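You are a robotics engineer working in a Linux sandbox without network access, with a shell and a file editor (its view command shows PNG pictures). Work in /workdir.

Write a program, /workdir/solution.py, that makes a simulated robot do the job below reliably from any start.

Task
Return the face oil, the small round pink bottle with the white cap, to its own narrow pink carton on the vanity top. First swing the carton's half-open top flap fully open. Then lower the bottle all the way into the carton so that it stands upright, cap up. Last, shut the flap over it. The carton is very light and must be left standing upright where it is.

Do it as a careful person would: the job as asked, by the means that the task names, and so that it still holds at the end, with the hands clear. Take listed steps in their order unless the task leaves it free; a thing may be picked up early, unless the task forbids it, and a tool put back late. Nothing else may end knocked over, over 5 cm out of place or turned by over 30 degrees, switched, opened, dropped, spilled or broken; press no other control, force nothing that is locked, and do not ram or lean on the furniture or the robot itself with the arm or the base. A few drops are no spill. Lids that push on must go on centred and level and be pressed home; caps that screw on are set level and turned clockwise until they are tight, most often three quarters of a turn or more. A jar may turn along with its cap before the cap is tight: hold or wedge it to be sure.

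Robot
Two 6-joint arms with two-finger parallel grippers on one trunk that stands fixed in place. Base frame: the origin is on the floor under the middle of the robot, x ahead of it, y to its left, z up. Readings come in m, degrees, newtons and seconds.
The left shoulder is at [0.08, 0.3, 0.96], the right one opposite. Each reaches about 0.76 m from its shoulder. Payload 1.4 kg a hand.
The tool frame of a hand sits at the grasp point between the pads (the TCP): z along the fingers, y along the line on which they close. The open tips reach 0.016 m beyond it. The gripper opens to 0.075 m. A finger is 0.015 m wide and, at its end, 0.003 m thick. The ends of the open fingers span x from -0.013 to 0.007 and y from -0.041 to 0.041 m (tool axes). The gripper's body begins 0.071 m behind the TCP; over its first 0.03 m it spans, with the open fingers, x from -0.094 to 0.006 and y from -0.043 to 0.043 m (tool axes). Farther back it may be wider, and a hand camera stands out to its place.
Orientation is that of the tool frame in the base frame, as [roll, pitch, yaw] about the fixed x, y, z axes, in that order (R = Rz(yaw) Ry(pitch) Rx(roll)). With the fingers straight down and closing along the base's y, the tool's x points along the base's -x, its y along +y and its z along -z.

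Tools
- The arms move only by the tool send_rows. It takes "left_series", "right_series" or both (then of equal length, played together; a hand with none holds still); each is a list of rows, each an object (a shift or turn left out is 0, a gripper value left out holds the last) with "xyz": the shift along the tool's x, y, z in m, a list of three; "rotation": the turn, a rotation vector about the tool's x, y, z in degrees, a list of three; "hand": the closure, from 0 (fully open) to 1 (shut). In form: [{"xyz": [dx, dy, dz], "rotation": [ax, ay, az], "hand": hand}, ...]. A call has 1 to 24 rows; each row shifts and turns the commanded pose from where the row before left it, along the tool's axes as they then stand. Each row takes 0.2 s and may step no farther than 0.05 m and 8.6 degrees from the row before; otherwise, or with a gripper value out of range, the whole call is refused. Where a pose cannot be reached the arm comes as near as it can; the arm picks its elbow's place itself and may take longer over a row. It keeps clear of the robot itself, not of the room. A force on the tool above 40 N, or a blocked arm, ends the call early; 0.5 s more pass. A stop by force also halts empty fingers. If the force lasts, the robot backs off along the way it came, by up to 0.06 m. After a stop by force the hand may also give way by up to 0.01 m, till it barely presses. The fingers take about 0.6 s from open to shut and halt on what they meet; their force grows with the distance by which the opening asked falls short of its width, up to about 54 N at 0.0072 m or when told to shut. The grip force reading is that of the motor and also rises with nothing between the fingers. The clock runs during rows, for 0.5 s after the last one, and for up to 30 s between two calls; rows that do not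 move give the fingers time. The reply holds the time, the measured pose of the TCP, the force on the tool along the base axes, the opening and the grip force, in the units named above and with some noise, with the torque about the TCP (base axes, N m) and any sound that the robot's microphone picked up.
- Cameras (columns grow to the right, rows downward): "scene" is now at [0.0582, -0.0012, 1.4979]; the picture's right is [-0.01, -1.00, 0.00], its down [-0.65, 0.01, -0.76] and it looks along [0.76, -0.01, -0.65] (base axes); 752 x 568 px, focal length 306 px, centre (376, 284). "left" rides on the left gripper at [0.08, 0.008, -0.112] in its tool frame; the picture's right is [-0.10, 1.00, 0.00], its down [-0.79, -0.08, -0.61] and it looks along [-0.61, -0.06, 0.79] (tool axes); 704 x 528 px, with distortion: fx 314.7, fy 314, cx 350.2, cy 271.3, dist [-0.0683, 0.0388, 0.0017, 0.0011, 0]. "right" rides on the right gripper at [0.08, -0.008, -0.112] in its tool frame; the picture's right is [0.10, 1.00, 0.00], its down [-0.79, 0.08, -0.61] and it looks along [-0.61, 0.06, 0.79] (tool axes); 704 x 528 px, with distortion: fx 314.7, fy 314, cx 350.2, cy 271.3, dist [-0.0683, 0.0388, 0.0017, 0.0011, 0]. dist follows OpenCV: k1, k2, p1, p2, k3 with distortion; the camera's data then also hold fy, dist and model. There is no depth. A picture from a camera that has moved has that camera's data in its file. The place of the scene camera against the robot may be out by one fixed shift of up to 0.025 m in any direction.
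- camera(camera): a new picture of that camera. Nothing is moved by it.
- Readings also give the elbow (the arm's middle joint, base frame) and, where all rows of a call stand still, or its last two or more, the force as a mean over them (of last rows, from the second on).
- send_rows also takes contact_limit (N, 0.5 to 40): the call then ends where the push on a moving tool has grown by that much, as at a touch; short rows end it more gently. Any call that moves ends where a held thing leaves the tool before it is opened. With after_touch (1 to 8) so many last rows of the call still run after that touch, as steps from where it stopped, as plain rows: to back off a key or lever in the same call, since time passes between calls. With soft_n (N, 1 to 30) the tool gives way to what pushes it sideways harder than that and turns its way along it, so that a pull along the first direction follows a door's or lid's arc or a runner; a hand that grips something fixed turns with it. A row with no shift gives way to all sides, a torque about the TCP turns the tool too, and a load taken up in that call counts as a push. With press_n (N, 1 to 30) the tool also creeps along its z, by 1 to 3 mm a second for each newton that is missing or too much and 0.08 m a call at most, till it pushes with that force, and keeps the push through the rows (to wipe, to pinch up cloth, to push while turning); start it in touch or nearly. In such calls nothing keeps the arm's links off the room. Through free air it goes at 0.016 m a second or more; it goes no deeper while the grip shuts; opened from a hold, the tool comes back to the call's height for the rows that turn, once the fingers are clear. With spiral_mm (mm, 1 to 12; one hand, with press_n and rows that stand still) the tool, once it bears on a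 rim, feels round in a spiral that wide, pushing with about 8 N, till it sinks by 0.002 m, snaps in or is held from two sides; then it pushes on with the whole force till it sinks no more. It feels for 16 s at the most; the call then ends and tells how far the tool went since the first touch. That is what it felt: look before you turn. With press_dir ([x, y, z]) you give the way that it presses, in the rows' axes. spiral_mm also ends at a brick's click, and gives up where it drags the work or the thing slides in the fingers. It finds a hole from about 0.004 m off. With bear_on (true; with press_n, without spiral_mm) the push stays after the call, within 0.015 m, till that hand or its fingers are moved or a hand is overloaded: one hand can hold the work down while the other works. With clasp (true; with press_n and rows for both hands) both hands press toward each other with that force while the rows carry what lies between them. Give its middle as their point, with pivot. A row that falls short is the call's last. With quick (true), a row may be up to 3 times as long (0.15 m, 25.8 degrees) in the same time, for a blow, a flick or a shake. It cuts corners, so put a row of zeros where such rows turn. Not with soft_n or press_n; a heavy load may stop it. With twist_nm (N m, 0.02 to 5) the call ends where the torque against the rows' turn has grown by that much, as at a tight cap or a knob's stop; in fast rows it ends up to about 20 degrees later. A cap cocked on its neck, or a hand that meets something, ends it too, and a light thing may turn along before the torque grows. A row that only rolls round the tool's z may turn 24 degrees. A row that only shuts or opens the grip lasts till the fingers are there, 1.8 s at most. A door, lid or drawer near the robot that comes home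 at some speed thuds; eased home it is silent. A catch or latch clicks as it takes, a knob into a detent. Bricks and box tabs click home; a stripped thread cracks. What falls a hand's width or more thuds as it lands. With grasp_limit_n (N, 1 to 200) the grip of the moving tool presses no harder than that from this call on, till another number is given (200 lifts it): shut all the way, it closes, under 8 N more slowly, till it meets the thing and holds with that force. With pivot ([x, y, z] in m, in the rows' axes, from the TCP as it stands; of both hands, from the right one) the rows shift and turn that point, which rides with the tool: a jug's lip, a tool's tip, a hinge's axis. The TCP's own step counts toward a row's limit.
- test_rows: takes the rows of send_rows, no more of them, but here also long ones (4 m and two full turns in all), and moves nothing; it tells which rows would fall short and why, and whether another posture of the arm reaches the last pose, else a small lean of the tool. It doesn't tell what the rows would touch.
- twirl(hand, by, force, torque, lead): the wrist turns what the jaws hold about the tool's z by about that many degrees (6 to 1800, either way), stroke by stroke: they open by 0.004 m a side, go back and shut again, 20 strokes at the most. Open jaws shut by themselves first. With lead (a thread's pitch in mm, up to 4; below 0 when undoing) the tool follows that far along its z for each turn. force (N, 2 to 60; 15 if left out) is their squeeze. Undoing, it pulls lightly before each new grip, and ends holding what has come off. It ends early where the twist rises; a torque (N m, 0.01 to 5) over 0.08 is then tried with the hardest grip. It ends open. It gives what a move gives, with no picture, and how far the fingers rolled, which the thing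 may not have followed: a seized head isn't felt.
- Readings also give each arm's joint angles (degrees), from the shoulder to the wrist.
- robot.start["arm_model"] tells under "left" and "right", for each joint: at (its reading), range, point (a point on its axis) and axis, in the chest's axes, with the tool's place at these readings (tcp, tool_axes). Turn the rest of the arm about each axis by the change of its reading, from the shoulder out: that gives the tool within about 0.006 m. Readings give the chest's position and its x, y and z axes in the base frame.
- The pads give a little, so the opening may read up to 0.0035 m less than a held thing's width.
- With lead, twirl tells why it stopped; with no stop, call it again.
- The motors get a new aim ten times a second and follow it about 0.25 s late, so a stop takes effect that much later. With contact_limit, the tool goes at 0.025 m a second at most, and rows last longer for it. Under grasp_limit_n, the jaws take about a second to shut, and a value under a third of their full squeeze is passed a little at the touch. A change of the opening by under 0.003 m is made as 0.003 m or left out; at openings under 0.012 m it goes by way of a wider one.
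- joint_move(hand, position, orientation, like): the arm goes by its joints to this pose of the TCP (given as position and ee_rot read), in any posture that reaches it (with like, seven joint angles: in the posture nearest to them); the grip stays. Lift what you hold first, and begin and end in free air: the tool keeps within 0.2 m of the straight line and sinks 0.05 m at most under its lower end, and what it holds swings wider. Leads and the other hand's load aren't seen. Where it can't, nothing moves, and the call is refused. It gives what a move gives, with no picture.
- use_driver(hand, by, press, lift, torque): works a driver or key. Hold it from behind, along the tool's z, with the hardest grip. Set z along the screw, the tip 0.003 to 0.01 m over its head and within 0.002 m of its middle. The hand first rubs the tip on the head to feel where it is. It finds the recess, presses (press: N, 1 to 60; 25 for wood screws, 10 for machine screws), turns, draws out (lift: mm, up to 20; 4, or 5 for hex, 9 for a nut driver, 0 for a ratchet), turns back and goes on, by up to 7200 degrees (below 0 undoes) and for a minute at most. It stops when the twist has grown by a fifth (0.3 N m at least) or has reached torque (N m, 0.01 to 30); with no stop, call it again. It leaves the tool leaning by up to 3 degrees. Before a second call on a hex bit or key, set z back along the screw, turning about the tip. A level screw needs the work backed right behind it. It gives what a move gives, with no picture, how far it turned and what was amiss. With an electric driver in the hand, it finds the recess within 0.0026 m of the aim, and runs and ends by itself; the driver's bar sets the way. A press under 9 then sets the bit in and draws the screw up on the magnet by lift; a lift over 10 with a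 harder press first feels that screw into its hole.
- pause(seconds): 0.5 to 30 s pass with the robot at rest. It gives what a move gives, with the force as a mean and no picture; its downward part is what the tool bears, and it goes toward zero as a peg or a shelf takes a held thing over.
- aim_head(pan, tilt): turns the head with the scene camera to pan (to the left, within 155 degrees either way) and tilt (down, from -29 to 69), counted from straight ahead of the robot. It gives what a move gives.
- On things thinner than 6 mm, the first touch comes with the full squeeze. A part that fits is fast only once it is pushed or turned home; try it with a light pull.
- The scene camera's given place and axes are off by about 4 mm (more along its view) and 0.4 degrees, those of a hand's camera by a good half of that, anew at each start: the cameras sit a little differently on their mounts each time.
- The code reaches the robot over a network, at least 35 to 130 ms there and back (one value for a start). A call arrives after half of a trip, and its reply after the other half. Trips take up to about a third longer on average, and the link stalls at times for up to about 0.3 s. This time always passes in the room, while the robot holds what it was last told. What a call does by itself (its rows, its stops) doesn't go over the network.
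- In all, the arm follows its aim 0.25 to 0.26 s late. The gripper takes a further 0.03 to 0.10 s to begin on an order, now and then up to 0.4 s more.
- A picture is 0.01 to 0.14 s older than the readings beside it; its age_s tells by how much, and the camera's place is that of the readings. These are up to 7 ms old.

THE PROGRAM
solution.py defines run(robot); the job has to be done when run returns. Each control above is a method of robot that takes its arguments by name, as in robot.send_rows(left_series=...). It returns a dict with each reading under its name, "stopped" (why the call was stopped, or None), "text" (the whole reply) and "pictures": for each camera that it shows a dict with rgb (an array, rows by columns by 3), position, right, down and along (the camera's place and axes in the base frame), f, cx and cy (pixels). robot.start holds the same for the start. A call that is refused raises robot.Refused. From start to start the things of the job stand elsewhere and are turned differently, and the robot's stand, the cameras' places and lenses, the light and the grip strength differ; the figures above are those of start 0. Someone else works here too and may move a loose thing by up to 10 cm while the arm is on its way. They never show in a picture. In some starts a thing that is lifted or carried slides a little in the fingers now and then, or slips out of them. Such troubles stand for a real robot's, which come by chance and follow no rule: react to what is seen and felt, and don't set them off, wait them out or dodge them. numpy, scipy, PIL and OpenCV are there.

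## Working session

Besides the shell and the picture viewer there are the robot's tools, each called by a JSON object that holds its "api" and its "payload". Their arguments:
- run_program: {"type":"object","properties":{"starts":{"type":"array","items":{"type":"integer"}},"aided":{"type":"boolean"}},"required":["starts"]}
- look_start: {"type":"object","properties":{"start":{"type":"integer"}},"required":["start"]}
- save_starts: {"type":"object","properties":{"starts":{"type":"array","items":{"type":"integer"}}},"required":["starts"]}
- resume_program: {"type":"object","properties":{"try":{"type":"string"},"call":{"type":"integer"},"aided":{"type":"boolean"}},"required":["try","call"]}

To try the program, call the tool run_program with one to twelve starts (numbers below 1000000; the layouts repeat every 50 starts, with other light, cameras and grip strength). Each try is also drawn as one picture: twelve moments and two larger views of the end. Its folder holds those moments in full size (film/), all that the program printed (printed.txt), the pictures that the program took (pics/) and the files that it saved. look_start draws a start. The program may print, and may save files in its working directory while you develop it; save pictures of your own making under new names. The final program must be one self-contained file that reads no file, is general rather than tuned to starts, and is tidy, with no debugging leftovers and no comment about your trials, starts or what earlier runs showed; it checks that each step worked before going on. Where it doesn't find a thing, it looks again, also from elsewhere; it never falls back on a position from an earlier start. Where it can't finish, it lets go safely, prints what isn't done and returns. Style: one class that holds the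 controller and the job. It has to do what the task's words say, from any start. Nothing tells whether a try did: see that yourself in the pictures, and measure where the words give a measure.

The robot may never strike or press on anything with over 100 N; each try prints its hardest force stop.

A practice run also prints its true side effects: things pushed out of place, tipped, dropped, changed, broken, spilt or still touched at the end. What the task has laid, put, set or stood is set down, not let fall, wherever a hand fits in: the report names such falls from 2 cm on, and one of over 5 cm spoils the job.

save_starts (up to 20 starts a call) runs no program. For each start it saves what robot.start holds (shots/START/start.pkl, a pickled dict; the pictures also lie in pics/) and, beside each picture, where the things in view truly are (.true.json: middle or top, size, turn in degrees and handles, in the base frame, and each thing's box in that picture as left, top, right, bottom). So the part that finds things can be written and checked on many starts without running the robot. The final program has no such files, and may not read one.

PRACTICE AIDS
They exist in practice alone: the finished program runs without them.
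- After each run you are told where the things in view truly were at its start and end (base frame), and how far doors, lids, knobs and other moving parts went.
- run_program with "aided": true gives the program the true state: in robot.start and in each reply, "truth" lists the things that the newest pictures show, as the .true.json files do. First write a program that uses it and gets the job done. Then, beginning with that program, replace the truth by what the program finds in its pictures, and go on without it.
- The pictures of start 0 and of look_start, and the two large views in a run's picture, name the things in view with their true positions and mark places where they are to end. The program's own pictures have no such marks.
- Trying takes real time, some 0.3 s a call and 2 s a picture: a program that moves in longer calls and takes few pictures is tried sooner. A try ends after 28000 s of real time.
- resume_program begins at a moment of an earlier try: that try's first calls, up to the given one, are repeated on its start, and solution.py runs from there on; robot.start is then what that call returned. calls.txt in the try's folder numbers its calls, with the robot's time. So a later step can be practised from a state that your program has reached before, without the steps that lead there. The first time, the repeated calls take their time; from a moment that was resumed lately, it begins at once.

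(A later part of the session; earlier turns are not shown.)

```bash
cd /workdir/dev; cat p5_plan.py
```

```text
    # ------------------------------------------------------------ planning

    def scene(self, *names):
        """The vanity and the named things or arms as (solid, pose, margin)."""
        lens = self.lens_pose(self.roll.pic, self.x)
        way = lens[:3, :3] @ rays(self.roll.pic, self.roll.pixel)
        spot = lens[:3, 3] + way * (ROLL_TOP - lens[2, 3]) / way[2]
        scene = [(VANITY, frame(None, [*spot[:2], TOP]), 0.004)]
        for name in names:
            if name in SIDE:
                scene += [(*body, 0.003) for body in self.bodies(name, self.pose(name))]
            elif name == "carton" and name in self.base:
                scene += [(CARTON, self.pose(name), 0.003), (LID, self.pose("flap"), 0.003)]
            elif name == "bottle" and name in self.base and not self.carrier:
                scene.append((BOTTLE, self.pose(name), 0.005))
        return scene

    def bodies(self, hand, T):
        """The arm's solids, and the bottle if it carries that, with the tool at T."""
        load = [(BOTTLE, T @ self.held())] if self.carrier == hand else []
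        return arm_bodies(hand, T, self.opening(hand)) + load

    def held(self):
        return inverse(self.pose(self.carrier)) @ self.pose("bottle")

    def joint_room(self, hand, T):
        """How far the joints stay from their limits, as a length."""
        q = joint_angles(hand, T) - self.x[OFFSET[hand]]
        return 0.04 * np.minimum(q - LOW, HIGH - q).min()

    def room(self, hand, T, opening, scene):
        spare = self.joint_room(hand, T)
        return spare if spare < 0 else min(spare, room_between(arm_bodies(hand, T, opening), scene))

    def bearings(self, hand, place, width, step):
        """Headings of the fingers around the one in which the arm points at the place."""
        own = np.arctan2(place[1] - 0.3 * SIDE[hand], place[0] - 0.06)
        return [own + off * DEG for off in sorted(range(-width, width + 1, step), key=abs)]

    def way_in(self, hand, T, opening, scene, slopes, up=UP):
        """The roomiest of the straight ways that lead to T from behind and above, as a vector back from T."""
        back = -unit(T[:3, 2] - (T[:3, 2] @ up) * up)
        ways = [np.cos(slope * DEG) * back + np.sin(slope * DEG) * up for slope in slopes]
        rooms = [min(self.room(hand, shifted(T, far * way), opening, scene) + 0.004 - 0.1 * far
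                     for far in (0.01, 0.022, 0.04)) for way in ways]
        return ways[np.argmax(rooms)], max(rooms)

    def way_out(self, hand):
        """The straight way, as a shift, on which the hand gains room soonest."""
        T, scene = self.pose(hand), self.scene("carton", "bottle", OTHER[hand])
        back = np.arctan2(-T[1, 2], -T[0, 2])
        ways = [np.cos(slope * DEG) * heading(back + aside * DEG) + np.sin(slope * DEG) * UP
                for slope in (0, 25, 50, 70) for aside in (0, -35, 35, -75, 75)] + [UP]

        def crowding(way):
            stops = [shifted(T, far * way) for far in (0.005, 0.012, 0.024, 0.04)]
            return sum(np.exp(-room_between(self.bodies(hand, stop), scene) / 0.005) * weight
                       + 100 * (self.joint_room(hand, stop) < 0) for stop, weight in zip(stops, (1, 2, 3, 5)))
        return 0.04 * min(ways, key=crowding)

    def route(self, hand, goal):
        """Legs, straight in the joints, that lead the hand clear of everything to the goal: by way of stops
        behind and above both ends, or else of stops picked at random."""
        scene, start = self.scene("carton", "bottle", OTHER[hand]), self.pose(hand)
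        ends = [(T, room_between(self.bodies(hand, T), scene)) for T in (start, goal)]
        handy = [HOME[hand]] + [shifted(T, above * UP - behind * unit(T[:3, 2] * [1, 1, 0])) for T in (start, goal)
                                for behind, above in ((0, 0.04), (0.04, 0.02), (0.04, 0.07), (0, 0.09), (0.09, 0.04),
                                                      (0.09, 0.12), (0.16, 0.1))]
        dice = np.random.default_rng(self.setbacks)

        def stray():
            a, b = (joint_angles(hand, T) for T in dice.choice([start, goal, start, goal, *handy[::4]], 2))
            return tool_pose(hand, a + dice.random() * (b - a) + dice.random() * dice.normal(0, STRAY))

        for share, extra in ((1, 0), (0.7, 0), (0.7, 60), (0.5, 160)):
            wanted = share * min(0.009 + 2 * self.doubt(hand), 0.028)

            def free(T):
                needed = min([wanted] + [room - 0.003 + 0.15 * span(end, T) for end, room in ends])
                return room_between(self.bodies(hand, T), scene) >= needed

            stops = [start, goal] + [T for T in handy + [stray() for _ in range(extra)]
                                     if self.joint_room(hand, T) > 0 and free(T)]
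            path = shortest_path(np.array([[span(A, B) + 0.02 for A in stops] for B in stops]), lambda a, b: all(
                map(free, dice.permutation(joint_line(hand, stops[a], stops[b], 0.012)))))
            if path:
                return [stops[i] for i in path[1:]]
        raise RuntimeError(f"the {hand} hand has no clear way")

    def viewpoint(self, hand, name, far, height=0.07, busy=()):
        """A roomy pose from which the hand's camera looks down on a thing, past the other thing, or else the pose
        that it has; busy are poses that the other hand will take, and are best seen from the side."""
        target, lens = carry(self.pose(name), height * UP), self.arms[hand].seat[:3, 3]
        scene = self.scene("carton", "bottle", OTHER[hand])
        scene += [(*body, 0.01) for T in busy for body in self.bodies(OTHER[hand], T)]
        others = [self.pose(other)[:3, 3] for other in self.base if other != name and not self.carrier]
        dice, options = np.random.default_rng(self.setbacks), []
        for (k, azimuth), pitch, more, askew in product(enumerate(self.bearings(hand, target, 60, 12)),
                                                        (40, 50, 28, 62), (0, 0.04, 0.09, 0.16), (0, -20, 20)):
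            R = pointing(azimuth + askew * DEG, pitch * DEG)
            camera = target - (far + more) * pointing(azimuth, pitch * DEG) @ SIGHT
            cost = 0.03 * k + abs(pitch - 42) / 60 + 8 * more + abs(askew) / 35 + 0.3 * self.setbacks * dice.random()
            for spot in others:
                ahead, aside = ((spot - camera) @ turn(azimuth * UP))[:2]
                cost += np.exp(-(aside / (0.02 + 0.1 * abs(ahead))) ** 2) * (1.5 if ahead < far else 0.6)
            cost += sum((unit(T[:2, 2]) @ heading(azimuth)[:2]) ** 2 for T in busy[:1])
            options.append(SimpleNamespace(cost=cost, pose=frame(R, camera - R @ lens)))
        best = SimpleNamespace(cost=np.inf, pose=self.pose(hand))
        for option in sorted(options, key=cost_of):
            if option.cost < best.cost:
                option.cost += penalty(self.room(hand, option.pose, OPEN, scene) / 2)
                best = min(best, option, key=cost_of)
        return best.pose

    def swings(self, hand, angles, scene, fine):
        """Ways for the shut fingertips to push the flap through these angles, from a coarse or a fine choice."""
        carton, sign = self.pose("carton"), np.sign(angles[-1] - angles[0])
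        pitches, rolls = ((66, 76, 84, 91, 97), range(-96, 97, 24)) if fine else ((58, 71, 84, 97), range(-80, 81, 40))
        for azimuth, pitch, roll in product(self.bearings(hand, carton[:3, 3], 72, 6 if fine else 9), pitches, rolls):
            R = pointing(azimuth, pitch * DEG, roll * DEG)
            if self.joint_room(hand, frame(R, carry(carton, [0, 0, RIM + 0.015]) - R @ TIP)) < -0.002:
                continue
            axes = carton[:3, :3].T @ R
            across = float(np.clip(-0.014 * unit(axes[:2, 2])[1], -0.011, 0.011))
            for anchor in [(-0.027, across), (-0.034, across), (-0.021, 1.25 * across), (-0.027, 1.3 * across)
                           ][:4 if fine else 2 if sign > 0 else 3]:
                poses, least = [], np.ones(4)
                for F in map(flap_frame, angles):
                    T, point, stray = first_touch(LID_POINTS, F[:3, :3].T @ axes, anchor, sign)
                    T = F @ shifted(T, -sign * 0.004 * UP)
                    lever = -point[0] - (0.0175 if sign > 0 else 0.0115)
                    if stray > 0.008 or lever < 0 or gap(gripper(0), T, LID, F) < 0:
                        break
                    beside = gap(gripper(0), T, CARTON, np.eye(4)) - 0.002
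                    least = np.minimum(least, [2 * (0.008 - stray), 0.004 + 2 * lever, 2 * beside,
                                               self.room(hand, carton @ T, 0, scene)])
                    if least.min() < 0:
                        break
                    poses.append(carton @ T)
                else:
                    yield SimpleNamespace(hand=hand, axes=axes, anchor=anchor, sign=sign, poses=poses,
                                          reach=angles[-1], cost=penalty(*least) + abs(roll) / 300)

    def holds(self, hand, angles, scene):
        """Ways to hold the carton by its walls while the flap swings through these angles."""
        carton = self.pose("carton")
        things = scene + [(CARTON, carton, 0.003), (LID, carton @ flap_frame(angles[0]), 0.003)]
        for face, pitch, inside, above in product(range(4), (56, 62, 68, 74, 80), (0.016, 0.026), (0.014, 0.022)):
            half, width = (HALF_LONG, 2 * HALF_WIDE) if face % 2 == 0 else (HALF_WIDE, 2 * HALF_LONG)
            axes = pointing(face * np.pi / 2, pitch * DEG)
            T = frame(axes, (inside - half) * heading(face * np.pi / 2) - axes @ TIP)
            T[2, 3] += max(above - carry(T, gripper(OPEN).points)[:, 2].min(), 0.016 + above)
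            room = self.room(hand, carton @ T, OPEN, things)
            if room > 0:
                way, on_way = self.way_in(hand, carton @ T, OPEN, things, (15, 40, 70))
                free = min(gap(gripper(width), T, LID, flap_frame(angle)) for angle in angles) - 0.002
                yield SimpleNamespace(hand=hand, at=T, width=width, way=way,
                                      cost=penalty(room, on_way, 2 * free) + 0.2 * (inside < 0.02))

    def presses(self, hand, angles, scene):
        """Ways to hold the carton down with shut fingertips on its rim, far from the hinge."""
        carton = self.pose("carton")
        things = scene + [(CARTON, carton, 0), (LID, carton @ flap_frame(angles[0]), 0)]
        for azimuth, pitch, roll in product(self.bearings(hand, carton[:3, 3], 72, 9), (62, 74, 86), (0, -40, 40)):
            axes = carton[:3, :3].T @ pointing(azimuth, pitch * DEG, roll * DEG)
            across = float(np.clip(-0.025 * unit(axes[:2, 2])[1], -0.011, 0.011))
            for along in (-0.014, -0.006, -0.019):
                T, point, stray = first_touch(RIM_POINTS, axes, (along, across), -1)
                room = self.room(hand, carton @ T, 0, scene) if stray < 0.006 and point[0] < 0 else 0
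                if room > 0:
                    raised = shifted(T, 0.005 * UP)
                    free = min(gap(gripper(0), raised, LID, flap_frame(angle)) for angle in angles) - 0.002
                    if free > 0:
                        way, on_way = self.way_in(hand, carton @ raised, 0, things, (10, 30, 55))
                        cost = abs(roll) / 200 + penalty(room, 2 * on_way, 2 * free, 2 * (0.006 - stray))
                        yield SimpleNamespace(hand=hand, at=T, width=0, way=way, cost=cost)

    def pairings(self, hand, angles, scene, fine):
        """This hand's swings with the holds that the other hand keeps on the empty carton while the flap opens,
        each pair with the least that it can cost, as a few points of the swinging hand tell."""
        if angles[-1] < angles[0]:
            return [(swing.cost, None, swing) for swing in self.swings(hand, angles, scene, fine)]
        holds = [hold for kind in (self.holds, self.presses) for hold in kind(OTHER[hand], angles, scene)
                 if hold.cost < np.inf]
        swings, pairs = list(self.swings(hand, angles, scene, fine)) if holds else [], []
        probes = np.array([carry(swing.poses[end], gripper(0).points[::8]) for swing in swings for end in (0, -1)])
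        for hold in holds if swings else []:
            apart = distances(gripper(hold.width), inverse(self.pose("carton") @ hold.at), probes.reshape(-1, 3))
            pairs += [(swing.cost + hold.cost + 2 * penalty(room), hold, swing)
                      for swing, room in zip(swings, apart.reshape(len(swings), -1).min(1) - 0.004) if room > 0]
        return pairs

    def plan_stage(self, start, end, scene, fine):
        """The swing, and the hold if any, that take the flap from start to end with the most room."""
        carton, best = self.pose("carton"), SimpleNamespace(cost=np.inf)
        pairs = [pair for hand in SIDE for pair in self.pairings(hand, flap_angles(start, end), scene, fine)]
        for least, hold, swing in sorted(pairs, key=lambda pair: pair[0])[:3000]:
            if least >= best.cost:
                break
            other = [(*body, 0.004) for body in arm_bodies(hold.hand, carton @ hold.at, hold.width)] if hold else []
            cost = own = swing.cost + (hold.cost if hold else 0)
            for T in swing.poses:
                if cost < best.cost:
                    cost = max(cost, own + 2 * penalty(room_between([(gripper(0), T)], other)))
            if cost < best.cost:
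                things = scene + other + [(CARTON, carton, 0), (LID, carton @ flap_frame(start), 0)]
                way, on_way = self.way_in(swing.hand, swing.poses[0], 0, things, (0, 20, 45, 70))
                plan = SimpleNamespace(cost=cost + penalty(2 * on_way), hold=hold, swing=swing, way=way)
                best = min(best, plan, key=cost_of)
        return best

    def plan_stages(self, end, scene, fine):
        """The stages, one or more, that take the flap from where it stands to this end."""
        start, best = self.x[FLAP], SimpleNamespace(cost=np.inf, stages=[])
        stage = lru_cache(None)(lambda a, b: self.plan_stage(a, b, scene, fine))
        for rests in ([], [102], [84], [120], [66], [138], [76, 116]):
            rests = [rest * DEG for rest in rests if (rest * DEG - start) * np.sign(end - start) > 12 * DEG]
            angles = sorted([start, end] + rests, reverse=bool(end < start))
            plan = SimpleNamespace(cost=0, stages=[])
            for a, b in zip(angles, angles[1:]):
                if plan.cost < best.cost:
                    plan.stages.append(stage(a, b))
                    plan.cost += plan.stages[-1].cost + 0.6
            best = min(best, plan, key=cost_of)
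            if best.cost < 3.2 + 0.9 * len(best.stages) + 0.5 * bool(rests):
                break
        return best

    def plan_flap(self, end):
        """The stages for taking the flap to this end, and whether the bottle has to make way for them."""
        for fine in (False, True):
            plan = self.plan_stages(end, self.scene("bottle"), fine)
            freer = self.plan_stages(end, self.scene(), fine) if plan.cost > 5.2 and "bottle" in self.base else plan
            if freer.cost < np.inf:
                return (freer.stages, True) if freer.cost < plan.cost - 1 else (plan.stages, False)
        raise RuntimeError("the hands can't get at the flap")

    def lowering(self, hand, held, only=None):
        """The heading in which the hand takes the bottle, held like this, deepest into the open carton."""
        carton, scene, best = self.pose("carton"), self.scene(), SimpleNamespace(cost=np.inf)
        rim = [(WALLS, carton, 0.0018), (LID, carton @ flap_frame(FLAP_STOP), 0.004)]
        for azimuth in self.bearings(hand, carton[:3, 3], 72, 6) if only is None else [only]:
            def at(z):
                return holding(held, azimuth, frame(None, carry(carton, z * UP)))
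            room = min(self.room(hand, at(z), 0.03, scene) for z in (RIM + 0.018, 0.01))
            if room > 0:
                lowest = next((z for z in np.arange(FLOOR, 0.04, 0.001)
                               if room_between([(gripper(0.027), at(z))], rim) > 0), np.inf)
                cost = 1.5 * penalty(room) + lowest / 0.006 + 3 * (lowest > 0.022)
                best = min(best, SimpleNamespace(cost=cost, azimuth=azimuth, lowest=lowest), key=cost_of)
        return best

    def grasping(self, hand, held, rest):
        """The roomiest pose in which the hand holds the bottle like this while it stands or lies at rest."""
        scene, best = self.scene("carton"), SimpleNamespace(cost=np.inf)
        if stands(rest):
            rest = frame(None, rest[:3, 3])
            opening, slopes, azimuths = 0.05, (30, 50, 70), self.bearings(hand, rest[:3, 3], 72, 12)
        else:
            scene[0] = (*scene[0][:2], 0.0)
            opening, slopes, azimuths = girth(held) + 0.01, (0, 30), np.arange(-42, 43, 6) * DEG
        for azimuth in azimuths:
            T = holding(held, azimuth, rest)
            room = self.joint_room(hand, shifted(T, 0.035 * UP))
            room = min(room, self.room(hand, T, opening, scene)) if room > 0 else room
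            if penalty(room) < best.cost:
                way, on_way = self.way_in(hand, T, opening, scene, slopes, rest[:3, 2])
                plan = SimpleNamespace(cost=penalty(room, on_way), hand=hand, pose=T, way=way, opening=opening,
                                       azimuth=azimuth, rest=rest)
                best = min(best, plan, key=cost_of)
        return best

    def best_grasp(self, options):
        """The cheapest grasping among options of (further cost, hand, grip, pose at rest)."""
        best = SimpleNamespace(cost=np.inf)
        for cost, *option in sorted(options, key=lambda option: option[0]):
            if cost < best.cost:
                plan = self.grasping(*option)
                plan.cost += cost
                best = min(best, plan, key=cost_of)
        return best

    def plan_pick(self, rest, grips):
        return self.best_grasp((*grip, rest) for grip in grips)

    def packing_grips(self):
        """The GRIPS, each with what it costs to lower the bottle by it."""
        return [(self.lowering(*grip).cost, *grip) for grip in GRIPS]

    def free_places(self, rests, stages=()):
        """Poses at rest for the bottle with their costs, by their room from the things and the arms in these stages."""
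        scene, carton = self.scene("carton"), self.pose("carton")
        for stage in stages:
            poses = [(stage.hold.hand, carton @ stage.hold.at, stage.hold.way, OPEN)]
            poses += [(stage.swing.hand, T, stage.way, 0) for T in stage.swing.poses]
            scene += [(*body, 0.005) for hand, T, way, opening in poses for far in (0, 0.05)
                      for body in arm_bodies(hand, shifted(T, far * way), opening)]
        places = [(penalty(*[room_between([(BOTTLE, shifted(T, lift * UP))], some) / 3 - 0.004
                             for lift, some in ((0.06, scene[:1]), (0, scene[1:]))]) + (not stands(T)), T)
                  for T in (shifted(rest, spot) for spot in carry(scene[0][1], SPOTS) for rest in rests)]
        return sorted((place for place in places if place[0] < np.inf), key=lambda place: place[0])

    def plan_parking(self, stages):
        """The grips and the place for setting the bottle down out of these stages' way, handy for being packed."""
        now, packing, best = self.pose("bottle"), self.packing_grips(), SimpleNamespace(cost=np.inf)
        grips, rests = (GRIPS, RESTS["bottle"][:1]) if stands(now) else (GRIPS + ODD_GRIPS, RESTS["bottle"][::2])
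        picks = sorted(((self.grasping(*grip, now).cost, *grip) for grip in grips), key=lambda pick: pick[0])[:14]
        least = min(grip[0] for grip in packing)
        for crowding, rest in self.free_places(rests, stages):
            onward = [(self.grasping(hand, held, rest).cost + abs(np.arccos(-held[2, 2]) - 0.9), cost, hand, held)
                      for cost, hand, held in picks if 2 * crowding + cost + least < best.cost]
            cost = 2 * crowding + min((second + first for second, first, _, _ in onward), default=np.inf)
            if cost + least < best.cost:
                plan = SimpleNamespace(cost=cost + self.plan_pick(rest, packing).cost, rest=rest,
                                       grips=[(second, hand, held) for second, _, hand, held in onward])
                best = min(best, plan, key=cost_of)
        return best
```

```bash
cd /workdir/dev; cat p6_job.py; cat build.sh; cat d_log.py
```

```text
    # ------------------------------------------------------------ parts of the steps

    def travel(self, hand, goal):
        for stop in self.route(hand, goal):
            self.follow(hand, joint_line(hand, self.pose(hand), stop, 0.025))

    def withdraw(self, hand):
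        """Takes the hand out of tight quarters; a bottle in the carton's mouth comes straight up first."""
        if self.carrier == hand and "carton" in self.base:
            foot = (inverse(self.pose("carton")) @ self.pose("bottle"))[:3, 3]
            if np.hypot(*foot[:2]) < 0.02 and foot[2] < RIM + 0.015:
                self.go(hand, shifted(self.pose(hand), (RIM + 0.02 - foot[2]) * UP), 0.004)
        if room_between(self.bodies(hand, self.pose(hand)), self.scene("carton", "bottle", OTHER[hand])) < 0.015:
            self.go(hand, shifted(self.pose(hand), self.way_out(hand)))

    def go_home(self, hand):
        if span(self.pose(hand), HOME[hand]) > 0.04:
            self.travel(hand, HOME[hand])

    def face(self, hand, name, far, **options):
        """Takes the hand to where its camera shows the thing, and parts its fingers to clear the view."""
        self.travel(hand, self.viewpoint(hand, name, far, **options))
        if self.opening(hand) < 0.03:
            self.squeeze(hand, OPEN)

    def view(self, hand, name, far=0.27, **options):
        self.face(hand, name, far, **options)
        self.confirm(name, hand)

    def approach(self, hand, name, at, way):
        """Brings the hand along the way to a pose given in the thing's frame, looking anew as it nears."""
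        self.travel(hand, shifted(self.pose(name) @ at, 0.04 * way))
        for far in (0.018, 0.006, 0):
            self.confirm(name, hand, "scene", OTHER[hand])
            self.go(hand, shifted(self.pose(name) @ at, far * way), 0.004)
        self.look(hand, name)
        self.settle(hand, self.pose(name) @ at)

    def survey(self):
        """Finds the vanity and the carton with the head's camera, from other angles or by the hands' if need be."""
        for pan, tilt in ((0, 50), (-15, 42), (15, 42), (0, 58)):
            self.take(self.robot.aim_head(pan=pan, tilt=tilt))
            if self.roll is None:
                pic = self.picture("scene")
                pixel, score = find_roll(pic, self.lens_pose(pic, self.x))
                self.roll = SimpleNamespace(pic=pic, pixel=pixel) if score > 0.35 else None
            if self.roll and self.find("scene", "carton"):
                return
        if not (self.roll and any(self.find(hand, "carton") for hand in SIDE)):
            raise RuntimeError("the carton can't be seen")

    def find_bottle(self, glimpsed):
        """Looks round for the bottle till it is glimpsed, then makes sure from close by how it rests."""
        for far, hand in product((0.27, 0.36, 0.22), SIDE):
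            self.face(hand, "bottle" if glimpsed else "carton", far)
            if self.find(hand, "bottle"):
                if glimpsed:
                    return
                glimpsed = True
        raise RuntimeError("the bottle can't be seen")

    def touching(self, swing, angle, beyond=0.0):
        """The pose in the carton's frame with the fingertips on the flap at that angle, or beyond it."""
        F = flap_frame(angle)
        T = first_touch(LID_POINTS, F[:3, :3].T @ swing.axes, swing.anchor, swing.sign)[0]
        return F @ shifted(T, swing.sign * beyond * UP)

    def push_flap(self, stage, beyond):
        """Pushes the flap round with the shut fingertips, a stretch at a time, easing it to its end and `beyond`."""
        swing, hand = stage.swing, stage.swing.hand
        self.squeeze(hand, 0)
        self.approach(hand, "carton", self.touching(swing, self.x[FLAP], -0.004), stage.way)
        whole = abs(swing.reach - self.x[FLAP])
        short = [whole] + [left for left in np.r_[160:8:-4, 8:-1:-1] * DEG if left < whole]
        for stretch in np.array_split(swing.reach - swing.sign * np.array(short), 1 + int(whole / (40 * DEG))):
            self.follow(hand, [self.pose("carton") @ self.touching(swing, angle) for angle in stretch])
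            self.set_flap(stretch[-1], 6 * DEG)
            self.shake("carton", [0.001, 0.001, 0.0005, 0.015, 0.015, 0.03])
            seen = [self.look(camera, "carton") for camera in (OTHER[hand], hand)]
            if not any(seen):
                self.confirm("carton", "scene")
        if beyond:
            self.go(hand, self.pose("carton") @ self.touching(swing, swing.reach, beyond), 0.002, free=False)
        self.go(hand, self.pose("carton") @ self.touching(swing, swing.reach, -0.005), 0.003)
        self.withdraw(hand)

    def stand_carton(self):
        """The carton has been let go of: it stands flat again, about where it was."""
        self.put_down("carton", self.pose("carton"), 0.004, 0.06)

    def hold_carton(self, hold):
        """Takes the carton lightly by its walls, or rests the shut fingertips on its rim."""
        hand = hold.hand
        if hold.width:
            self.squeeze(hand, OPEN)
            self.approach(hand, "carton", hold.at, hold.way)
            self.squeeze(hand, hold.width + 0.01)
            self.squeeze(hand, 0, grasp_limit_n=3)
            if abs(self.opening(hand) - hold.width) > 0.005:
                raise RuntimeError("the fingers haven't closed on the carton's walls")
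        else:
            self.squeeze(hand, 0)
            self.approach(hand, "carton", shifted(hold.at, 0.005 * UP), hold.way)
            self.go(hand, self.pose("carton") @ shifted(hold.at, -0.003 * UP), 0.002, free=False)
            self.lean(hand, 3)
            if abs(self.miss(hand, self.pose("carton") @ hold.at)[2]) > 0.006:
                raise RuntimeError("the fingertips haven't come to rest on the carton's rim")
        self.nudge("carton", 0.001, 0.03)

    def release_carton(self, hold):
        if hold.width:
            self.squeeze(hold.hand, OPEN)
        else:
            self.go(hold.hand, shifted(self.pose(hold.hand), 0.006 * UP), 0.002)
        self.stand_carton()
        self.withdraw(hold.hand)

    def measure_flap(self, sides=1):
        """The flap's angle as the cameras of the free hands and the head show it."""
        hands = [hand for hand in SIDE if hand != self.carrier]
        for far in (0.25, 0.31, 0.21):
            for hand in hands:
                self.face(hand, "carton", far, height=0.085)
            if self.read_flap(hands + ["scene"], sides):
                return self.x[FLAP]
        raise RuntimeError("the flap can't be made out")

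    def pick_bottle(self, grips):
        """Takes the bottle in the one of these grips that suits best what is to come, and lifts it."""
        plan = self.plan_pick(self.pose("bottle"), grips)
        if plan.cost == np.inf:
            raise RuntimeError("no grip on the bottle is within reach")
        hand, grip = plan.hand, inverse(self.pose("bottle")) @ plan.pose
        self.go_home(OTHER[hand])
        self.squeeze(hand, plan.opening)
        self.view(hand, "bottle")
        self.approach(hand, "bottle", grip, plan.way)
        self.squeeze(hand, girth(inverse(grip)) + 0.01)
        self.squeeze(hand, 0, grasp_limit_n=7)
        if not self.has_bottle(hand):
            raise RuntimeError("the fingers haven't closed on the bottle")
        self.hand_over(hand)
        self.shake("bottle", [0.001] * 3 + [0.03, 0.03, 0.001], BOTTLE_H)
        self.go(hand, shifted(self.pose(hand), 0.03 * UP))
        self.check_grip(hand)

    def set_bottle_down(self, places=None):
        """Sets the held bottle down at the best of these places, given with their costs, or wherever it is free."""
        hand = self.carrier
        places = places or self.free_places(RESTS["bottle"][::2])
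        plan = self.best_grasp((cost, hand, self.held(), rest) for cost, rest in places)
        if plan.cost == np.inf:
            raise RuntimeError("no free place for the bottle is within reach")
        self.travel(hand, shifted(plan.pose, 0.02 * UP))
        for height in (0.008, 0.003, -0.002):
            self.check_grip(hand)
            self.go(hand, holding(self.held(), plan.azimuth, shifted(plan.rest, height * UP)), 0.002, free=height > 0)
        self.squeeze(hand, girth(self.held()) + 0.006)
        self.hand_over(None)
        self.put_down("bottle", self.pose("bottle"), 0.002, 0.02)
        self.squeeze(hand, plan.opening)
        self.go(hand, shifted(self.pose(hand), 0.04 * plan.way), 0.004)
        self.confirm("bottle", hand, "scene")
        self.go_home(hand)

    def park_bottle(self, stages):
        """Sets the bottle down where it is out of these stages' way and handy for being packed."""
        plan = self.plan_parking(stages)
        if plan.cost == np.inf:
            raise RuntimeError("the bottle can't be moved to a handy place")
        self.pick_bottle(plan.grips)
        self.set_bottle_down([(0, plan.rest)])

    def has_bottle(self, hand):
        return -0.005 < self.opening(hand) - girth(inverse(self.pose(hand)) @ self.pose("bottle")) < 0.002

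    def check_grip(self, *cameras):
        """Finds anew how the bottle hangs in the fingers, from what the cameras show together: as it did, or
        having slid or swung in them. A camera that looks from the side tells a swing best, and goes first."""
        if not self.has_bottle(self.carrier):
            raise RuntimeError("the bottle has left the fingers")
        pics, guesses = [self.picture(camera) for camera in cameras], []
        for swing in (None, 0, -8, 8, -18, 18, -30, 30):
            guess, supports = self.guess(), []
            if swing is None:
                guess.evidence = 7
                guess.shake("bottle", [0.0003] * 3 + [0.004, 0.004, 0.001], BOTTLE_H)
            else:
                guess.evidence, R = -abs(swing) / 5, turn([0, swing * DEG, 0])
                guess.put("bottle", frame(R, TIP - R @ TIP) @ self.held(), [1e-4] * 6)
                guess.shake("bottle", [0.002, 0.002, 0.003, 0.07, 0.07, 0.001], BOTTLE_H)
            for pic in pics:
                fit = guess.fit(pic, guess.part_names(), "bottle")
                guess.x, guess.spread = fit.x, fit.spread
                supports.append(fit.support.get("bottle", 1))
                guess.evidence += (supports[-1] - 0.45) * min(fit.count.get("bottle", 0), 50)
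            guesses.append(guess)
            if swing is None and min(supports) > 0.68:
                break
        best = max(guesses, key=lambda guess: guess.evidence)
        if best.evidence < 3:
            raise RuntimeError("the bottle isn't seen in the fingers")
        self.adopt(best)

    def lower_bottle(self):
        """Lowers the held bottle into the carton, watched from two sides, and lets go at the bottom."""
        hand, eye = self.carrier, OTHER[self.carrier]
        plan = self.lowering(hand, self.held())
        if plan.cost == np.inf:
            self.set_bottle_down()
            raise RuntimeError("the carton is out of reach with this grip")

        def at(z):
            return holding(self.held(), plan.azimuth, frame(None, carry(self.pose("carton"), z * UP)))

        def aside():
            """Looks from both sides: how far the bottle's foot is from the carton's axis."""
            self.confirm("carton", eye, hand, "scene")
            self.check_grip(eye, hand)
            foot = (inverse(self.pose("carton")) @ self.pose("bottle"))[:3, 3]
            return max(abs(foot[0]) - (HALF_LONG - HALF_WIDE) / 2, abs(foot[1]))

        self.travel(hand, shifted(at(RIM + 0.018), -0.03 * heading(plan.azimuth)))
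        self.view(eye, "carton", 0.25, height=0.11, busy=[at(RIM + 0.018), at(0.01)])
        for z in (RIM + 0.014, RIM + 0.007):
            aside()
            self.go(hand, at(z), 0.004)
        for _ in range(8):
            if aside() < 0.0013:
                break
            self.go(hand, at(RIM + 0.006), 0.002)
        else:
            raise RuntimeError("the bottle won't line up over the carton")
        for z in (RIM - 0.008, RIM - 0.035, RIM - 0.062, 0.028):
            self.go(hand, at(z), 0.003)
            aside()
        anew = self.lowering(hand, self.held(), plan.azimuth)
        plan = anew if anew.cost < np.inf else plan
        for above in (0.004, 0, 0):
            if self.pose("bottle")[2, 3] - TOP > plan.lowest + above + 0.002:
                self.go(hand, at(plan.lowest + above), 0.002)
        self.squeeze(hand, 2 * CAP_R + 0.004)
        self.carrier = None
        del self.base["bottle"]
        self.go(hand, shifted(self.pose(hand), 0.03 * UP - 0.01 * heading(plan.azimuth)), 0.003)
        self.nudge("carton", 0.002, 0.05)
        self.travel(hand, self.viewpoint(hand, "carton", 0.3))
        self.packed = self.cap_in_carton() is not False
        if not self.packed:
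            raise RuntimeError("the bottle isn't seen in the carton")

    # ------------------------------------------------------------ the steps

    def take_stock(self):
        """Finds the things, and learns from two distances how each free hand's camera sees the carton."""
        self.survey()
        loose = not self.carrier and not self.packed
        glimpsed = loose and self.find("scene", "bottle")
        for hand in SIDE:
            if hand != self.carrier:
                self.face(hand, "carton", 0.33)
                if not self.find(hand, "carton"):
                    raise RuntimeError("the carton isn't where it was")
        if self.measure_flap(4) > 100 * DEG and loose and self.cap_in_carton():
            self.base.pop("bottle", None)
            self.packed = True
        elif loose:
            self.find_bottle(glimpsed)

    def get_ready(self):
        """Lifts both hands to where they are out of the way, with their elbows up."""
        for hand in SIDE:
            if self.pose(hand)[2, 3] < TOP + 0.05:
                back = shifted(self.pose(hand), [-0.03, 0, 0])
                raised = shifted(back, (TOP + 0.09 - back[2, 3]) * UP)
                self.follow(hand, [between(self.pose(hand), back, 0.5), back, between(back, raised, 0.5), raised])
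                self.follow(hand, joint_line(hand, self.pose(hand), HOME[hand], 0.03))
                read = self.read_pose(hand)
                self.take(self.robot.joint_move(hand=hand, position=self.reading[hand + "_position"],
                                                orientation=self.reading[hand + "_ee_rot"],
                                                like=self.reading[hand + "_joint angles"]))
                self.arms[hand].aim = read
        if not self.setbacks:
            self.take_stock()

    def open_flap(self):
        for attempt in range(7):
            if self.x[FLAP] > FLAP_STOP - 5 * DEG:
                return
            if self.carrier:
                self.set_bottle_down()
            stages, crowded = self.plan_flap(FLAP_STOP)
            if crowded:
                self.park_bottle(stages)
                continue
            stage = stages[0]
            self.go_home(stage.swing.hand)
            self.hold_carton(stage.hold)
            self.push_flap(stage, (0.004 + 0.0005 * attempt) * (len(stages) == 1))
            self.release_carton(stage.hold)
            self.go_home(stage.swing.hand)
            self.measure_flap()
        raise RuntimeError("the flap doesn't stay open")

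    def pack_bottle(self):
        if self.packed:
            return
        self.open_flap()
        if not self.carrier:
            grips = self.packing_grips()
            if self.plan_pick(self.pose("bottle"), grips).cost > min(grip[0] for grip in grips) + 2.5:
                self.park_bottle([])
            self.pick_bottle(grips)
        self.lower_bottle()

    def shut_flap(self):
        for attempt in range(5):
            if self.x[FLAP] < 2.5 * DEG:
                return
            stages, _ = self.plan_flap(0)
            hand, eye = stages[0].swing.hand, OTHER[stages[0].swing.hand]
            self.travel(hand, self.viewpoint(hand, "carton", 0.3))
            self.view(eye, "carton", 0.25, height=0.085, busy=stages[0].swing.poses[::-2])
            self.push_flap(stages[0], (0.003 + 0.002 * attempt) * (len(stages) == 1))
            self.stand_carton()
            self.travel(hand, self.viewpoint(hand, "carton", 0.3))
            self.measure_flap()
        raise RuntimeError("the flap doesn't stay shut")

    def draw_back(self):
        """Lets go of the carton and takes both hands out of the way."""
        for hand in SIDE:
            if self.carrier == hand and not self.has_bottle(hand):
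                self.carrier = None
                del self.base["bottle"]
            if self.carrier != hand and self.opening(hand) > 0.01:
                self.squeeze(hand, min(OPEN, self.opening(hand) + 0.02))
        if self.roll:
            for hand in SIDE:
                self.withdraw(hand)
            for hand in SIDE:
                self.go_home(hand)

    def recover(self):
        """Draws back and finds everything anew, trusting less in what was learnt of the arms."""
        self.draw_back()
        for entries in OFFSET.values():
            self.spread[entries, entries] += (OFFSET_SPREAD / 3) ** 2
        self.take_stock()

    def attempt(self, words, step, tries):
        """Does a step, beginning it anew each time that it goes amiss; tells whether it was done."""
        for self.setbacks in range(tries):
            try:
                if self.setbacks:
                    self.recover()
                step()
                return True
            except (RuntimeError, self.robot.Refused) as trouble:
                print(f"While {words}: {trouble}.")
        return False

    def run(self):
        steps = [("finding the things", self.get_ready), ("opening the flap", self.open_flap),
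                 ("lowering the bottle into the carton", self.pack_bottle), ("shutting the flap", self.shut_flap)]
        while steps and self.attempt(*steps[0], 8):
            steps.pop(0)
        self.attempt("drawing back", self.draw_back, 1)
        if self.carrier:
            self.attempt("setting the bottle down", self.set_bottle_down, 2)
        print("Not done: " + ", ".join(words for words, _ in steps) + "." if steps else "Done.")


def run(robot):
    FaceOilJob(robot).run()
#!/bin/bash
cd /workdir/dev
if [ "$1" = final ]; then cat p1_geo.py p2_vis.py p3_solid.py p4_core.py p5_plan.py p6_job.py > ../solution.py
else cat p1_geo.py p2_vis.py p3_solid.py p4_core.py p5_plan.py p6_job.py d_log.py $1 > ../solution.py; fi
python3 -m py_compile ../solution.py && wc -l ../solution.py


import pickle, time, traceback
np.set_printoptions(linewidth=220, suppress=True)
def _ang(R): return '(%.0f %.0f %.0f)'%(np.arctan2(R[1,2],R[0,2])/DEG,np.arccos(-R[2,2])/DEG,np.arctan2(R[2,1],-R[2,0])/DEG)
LOG = open('say.txt', 'w')
_print = print
def print(*a, **k):
    _print(*a, **k)
    if 'file' not in k: _print(*a, file=LOG, flush=True)
class Dev(FaceOilJob):
    npic = 0; depth = 0; fits = []; nf = 0
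    def __init__(s, robot):
        s.T = {}; s.log = []; s.moves = []
        cam = robot.camera
        class W:
            Refused = robot.Refused
            def __getattr__(w, n):
                f = getattr(robot, n)
                if not callable(f): return f
                def g(**k):
                    r = f(**k); s.ncall += 1
                    for t in r.get('truth', []) or []: s.T[t['name']] = t
                    if n == 'camera': s.npic += 1; s.fresh = {t['name'] for t in r.get('truth', []) or []}
                    txt = r.get('text', '')
                    for line in txt.split('\n'):
                        if any(w in line.lower() for w in ('sound', 'click', 'thud', 'heard', 'microphone')): s.say('SOUND', line[:160])
                    if r.get('stopped'): s.say('STOPPED', r['stopped'])
                    return r
                return g
        s.ncall = 0
        super().__init__(W())
    def say(s, *a): print('%5.1f c%d' % (s.reading['time'], s.ncall), ' ' * s.depth, *a, file=LOG, flush=True)
    def tr(s):
        d = s.T
        if not d: return ''
        o = d.get('oil box', {}); b = d.get('face oil bottle', {})
        return '| T flap %s box %s %s tilt %s bot %s %s' % (d.get('face oil box flap', {}).get('now'), o.get('top', [0])[:2], o.get('yaw', -90) + 90, d.get('face oil box', {}).get('tilt'), b.get('centre'), b.get('tilt'))
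    def est(s):
        o = ''
        if 'carton' in s.base:
            C = s.pose('carton'); o += 'flap %.1f box %s %.1f' % (s.x[FLAP] / DEG, C[:2, 3].round(4), np.arctan2(C[1, 0], C[0, 0]) / DEG)
        if 'bottle' in s.base:
            B = s.pose('bottle'); o += ' bot %s %.1f' % (carry(B, [0, 0, .0425]).round(4), np.arccos(min(B[2, 2], 1)) / DEG)
        return o
    def fit(s, *a):
        f = super().fit(*a); s.fits.append(f); return f
    def match(s, pic, name):
        s.fits = []; r = super().match(pic, name); s.last = ([f for f in s.fits if f.x is s.x] or s.fits)[0]; s.nf = len(s.fits); return r
    def sup(s): f = s.last; return ' '.join('%s %.2f/%d' % (k[:3], v, f.count.get(k, 0)) for k, v in sorted(f.support.items())) + ' su %.1f' % f.surprise + '*' * (s.nf > 2)
    def keep(s, pic):
        s.log.append(dict(n=s.npic, camera=pic.camera, x=s.x.copy(), spread=s.spread.astype(np.float32), base=dict(s.base), carrier=s.carrier, truth=dict(s.T),
                          arms={h: dict(vars(a)) for h, a in s.arms.items()}, reading={k: v for k, v in s.reading.items() if k not in ('pictures', 'truth')}))
    def picture(s, camera):
        pic = super().picture(camera); s.keep(pic); return pic
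    def look(s, camera, name):
        r = super().look(camera, name); s.say('look#%d' % s.npic, camera, name, r, s.sup(), '|', s.est(), s.tr()); return r
    def adopt(s, g): super().adopt(g); e = getattr(g, 'evidence', {}); s.ev = {k: round(v) for k, v in e.items()} if isinstance(e, dict) else round(e)
    def read_flap(s, *a):
        s.ev = None; r = super().read_flap(*a); s.say('read_flap#%d' % s.npic, r, s.ev, '|', s.est(), s.tr()); return r
    def find(s, camera, name):
        r = super().find(camera, name); s.say('find#%d' % s.npic, camera, name, r, '|', s.est(), s.tr()); return r
    def check_grip(s, *a):
        s.fits.clear(); super().check_grip(*a); s.say('grip#%d' % s.npic, ' '.join('%.2f/%d' % (f.support.get('bottle', 0), f.count.get('bottle', 0)) for f in s.fits[:6]), 'n%d e%s' % (len(s.fits), s.ev), '|', s.est(), s.tr())
    def cap_in_carton(s):
        r = super().cap_in_carton(); s.say('cap#%d' % s.npic, r); return r
    def search(s, pic, name):
        r = super().search(pic, name); s.say('search#%d' % s.npic, name, r, '|', s.est(), s.tr()); return r
    def go(s, hand, goal, *a, **k):
        super().go(hand, goal, *a, **k); s.say('go', hand, goal[:3, 3].round(4), 'miss', (s.miss(hand, goal) * 1e3).round(1), 'F', s.reading[hand + '_ft_force'])
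    def follow(s, hand, poses, free=True):
        a = s.arms[hand]; before, a0, lag = a.angles.copy(), joint_angles(hand, a.aim), a.lag.copy()
        G = np.array([joint_angles(hand, T) - s.x[OFFSET[hand]] - s.x[PLAY[hand]] for T in poses])
        super().follow(hand, poses, free); s.moves.append((hand, free, before, a0, lag, G, joint_angles(hand, a.aim), a.angles.copy()))
    def lean(s, hand, force):
        P = s.pose(hand); super().lean(hand, force); s.say('lean', hand, force, 'moved', (s.miss(hand, P) * 1e3).round(1), 'F', s.reading[hand + '_ft_force'])
    def squeeze(s, hand, opening, **k):
        super().squeeze(hand, opening, **k); s.say('squeeze', hand, round(opening, 4), s.opening(hand), s.reading[hand + '_gripper_force'])
    def route(s, hand, goal):
        r = super().route(hand, goal); s.say('route', hand, len(r), goal[:3, 3].round(3), _ang(goal), 'doubt %.4f' % s.doubt(hand)); return r
    def plan_stages(s, *a):
        p = super().plan_stages(*a)
        s.say('PLAN flap c%.1f' % p.cost, ' ; '.join('%.0f c%.1f %s push %s%s' % (k.swing.reach / DEG, k.cost, (('grip' if k.hold.width else 'press') + _ang(k.hold.at)) if k.hold else '', k.swing.hand, _ang(k.swing.axes)) for k in p.stages if k.cost < np.inf)); return p
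    def plan_pick(s, *a):
        p = super().plan_pick(*a)
        if p.cost < np.inf and not getattr(s, 'quiet', 0): s.say('PLAN pick c%.1f' % p.cost, p.hand, _ang(p.pose), 'in bottle', _ang(inverse(p.rest) @ p.pose), 'open', p.opening)
        return p
    def plan_parking(s, *a):
        s.quiet = 1
        p = super().plan_parking(*a); s.quiet = 0; s.say('PLAN park c%.1f' % p.cost, p.cost < np.inf and (p.rest[:3, 3].round(3), p.rest[:3, 2].round(2))); return p
def _wrap(name):
    def f(s, *a, **k):
        s.say('>>', name); s.depth += 1
        try: return getattr(FaceOilJob, name)(s, *a, **k)
        finally: s.depth -= 1
    setattr(Dev, name, f)
for _n in ('get_ready', 'open_flap', 'pack_bottle', 'shut_flap', 'recover', 'hold_carton', 'push_flap', 'park_bottle', 'set_bottle_down', 'find_bottle', 'release_carton', 'pick_bottle', 'lower_bottle'): _wrap(_n)
def run(robot):
    s = Dev(robot)
    try: s.run()
    except Exception: traceback.print_exc()
    finally:
        s.say('END', s.est(), s.tr(), 'cpu %.0f' % time.process_time())
        pickle.dump(s.log, open('log.pkl', 'wb')); pickle.dump(s.moves, open('moves.pkl', 'wb'))
```

```bash
cd /workdir; ls runs | tail -12; ls runs/*166*; ls runs/*166*/pics | head; cat dev/t33.py
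```

```text
031_start113
031_start118
031_start121
031_start160
031_start161
031_start166
032_start127
032_start128
032_start140
032_start146
032_start147
032_start166
runs/031_start166:
calls.txt
film
film.png
log.pkl
moves.pkl
pics
printed.txt
say.txt
solution.py

runs/032_start166:
calls.txt
film
film.png
log.pkl
moves.pkl
pics
printed.txt
say.txt
solution.py
runs/031_start166/pics:
000_left.json
000_left.png
000_right.json
000_right.png
000_scene.json
000_scene.png
010_scene.json
010_scene.png
011_scene.json
from ov2 import *
for run in sys.argv[1:]:
    s,pic,e=state(run,1); px,sc=find_roll(pic,s.lens_pose(pic,s.x)); L,fs=loadrun(run)
    t=[k['truth']['paper towel roll']['centre'] for k in L if 'paper towel roll' in k['truth']][0]
    s.roll=SimpleNamespace(pic=pic,pixel=px); a=s.scene()[0][1][:2,3]; s.x=L[min(9,len(L)-1)]['x']; b=s.scene()[0][1][:2,3]
    print(run,px.round(),round(sc,2),((a-t[:2])*1e3).round(),((b-t[:2])*1e3).round(),(s.x[SEAT['scene']]*1e3).round())
```

View /workdir/runs/032_start166/pics/010_scene.png

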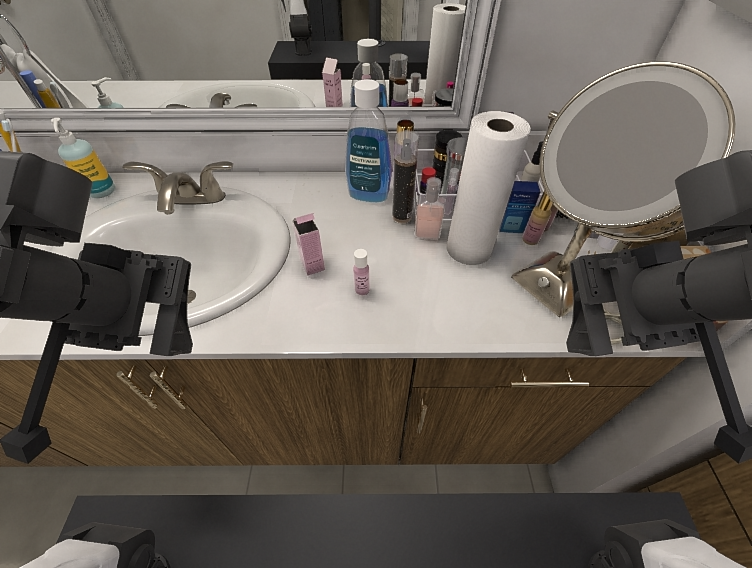

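```bash
cd /workdir/dev; cat ov2.py | head -40; ls ../shots | wc -l; ls ../shots/0 ../shots/0/pics; cat t19.py
```

```text
# ov2.py run:n ... : crops around the things with the model's edges as thought before the fit
import sys,subprocess,glob,importlib
from off import *
def loadrun(run):
    L=pickle.load(open(f'/workdir/runs/{run}/log.pkl','rb'))
    fs=[f for f in sorted(glob.glob(f'/workdir/runs/{run}/pics/*.png')) if not f.split('/')[-1].startswith('000')]
    return L,fs
def state(run,n,cache={}):
    if run not in cache: cache[run]=loadrun(run)
    L,fs=cache[run]
    e=[k for k in L if k['n']==n][0]; s=FaceOilJob.__new__(FaceOilJob)
    s.x,s.spread,s.base,s.carrier,s.reading=e['x'].copy(),e['spread'].astype(float),dict(e['base']),e['carrier'],e['reading']
    s.spread=(s.spread+s.spread.T)/2+1e-12*np.eye(len(s.x))
    s.arms={h:SimpleNamespace(**a) for h,a in e['arms'].items()}
    for a in s.arms.values(): a.seat_checks=9
    d=json.load(open(fs[n-1][:-4]+'.json')); d=d.get('camera',d) if isinstance(d.get('camera'),dict) else d
    d['rgb']=cv2.imread(fs[n-1])[...,::-1]
    s.robot=SimpleNamespace(camera=lambda camera:{'pictures':{camera:d}})
    return s,s.picture(e['camera']),e
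def tile(s,pic,size=380,what='carton'):
    im=np.ascontiguousarray(pic.rgb[...,::-1].clip(0,255).astype(np.uint8)); parts=s.parts_in(pic,s.x)
    E=thing_edges(pic,parts,list(parts),3); c=project(pic,carry(parts[what],[[0,0,-.02],[0,0,.16]])); w=max(np.linalg.norm(c[1]-c[0])*1.35,120); m=c.mean(0); k=size/w
    M=np.float32([[k,0,size/2-k*m[0]],[0,k,size/2-k*m[1]]]); im=cv2.warpAffine(im,M,(size,size))
    for p in E.pixels: cv2.circle(im,tuple(((p-m)*k+size/2).round().astype(int)),1,(0,255,0),-1)
    return np.ascontiguousarray(im if pic.camera=='scene' else im[::-1,::-1])
def sheet(t,cols=4):
    while len(t)%cols: t.append(t[0]*0)
    cv2.imwrite('/workdir/m.png',np.vstack([np.hstack(t[i:i+cols]) for i in range(0,len(t),cols)]))
if __name__=='__main__':
    t=[]
    for a in sys.argv[1:]:
        run,n,*w=a.split(':'); s,pic,e=state(run,int(n)); im=tile(s,pic,what='bottle' if w else 'carton'); cv2.putText(im,a,(4,14),0,.5,(0,255,255),1); t.append(im)
    sheet(t)
50
../shots/0:
pics
start.pkl

../shots/0/pics:
000_left.json
000_left.png
000_left.true.json
000_right.json
000_right.png
000_right.true.json
000_scene.json
000_scene.png
000_scene.true.json
from off import *
from multiprocessing import Pool
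import sys
def one(i):
    s=layout(i); C,B=s.pose('carton'),s.pose('bottle'); s.base={}
    for h in SIDE: s.arms[h].angles=joint_angles(h,s.read_pose(h))
    s.robot.camera=lambda camera:{'pictures':s.robot.start['pictures']}
    pic=s.picture('scene'); s.roll=SimpleNamespace(pic=pic,pixel=find_roll(pic,s.lens_pose(pic,s.x))[0]); t=time.time()
    if not s.search(pic,'carton'): return '%d NO CARTON'%i
    c=s.pose('carton'); y=wrap(np.arctan2(c[1,0],c[0,0])-np.arctan2(C[1,0],C[0,0]))/DEG; d=(c-C)[:2,3]
    if not s.search(pic,'bottle'): return '%d NO BOTTLE'%i
    b=s.pose('bottle'); e=(b-B)[:2,3]-d
    if abs(y)>8 or np.linalg.norm(d)>.035 or not stands(b) or np.linalg.norm(e)>.008: return '%d yaw %.0f d %s stands %s e %s %.1fs'%(i,y,d.round(3),stands(b),e.round(3),time.time()-t)
if __name__=='__main__':
    with Pool(2) as P:
        for o in P.imap(one,sorted(int(d) for d in os.listdir('/workdir/shots'))):
            if o: print(o,flush=True)
```

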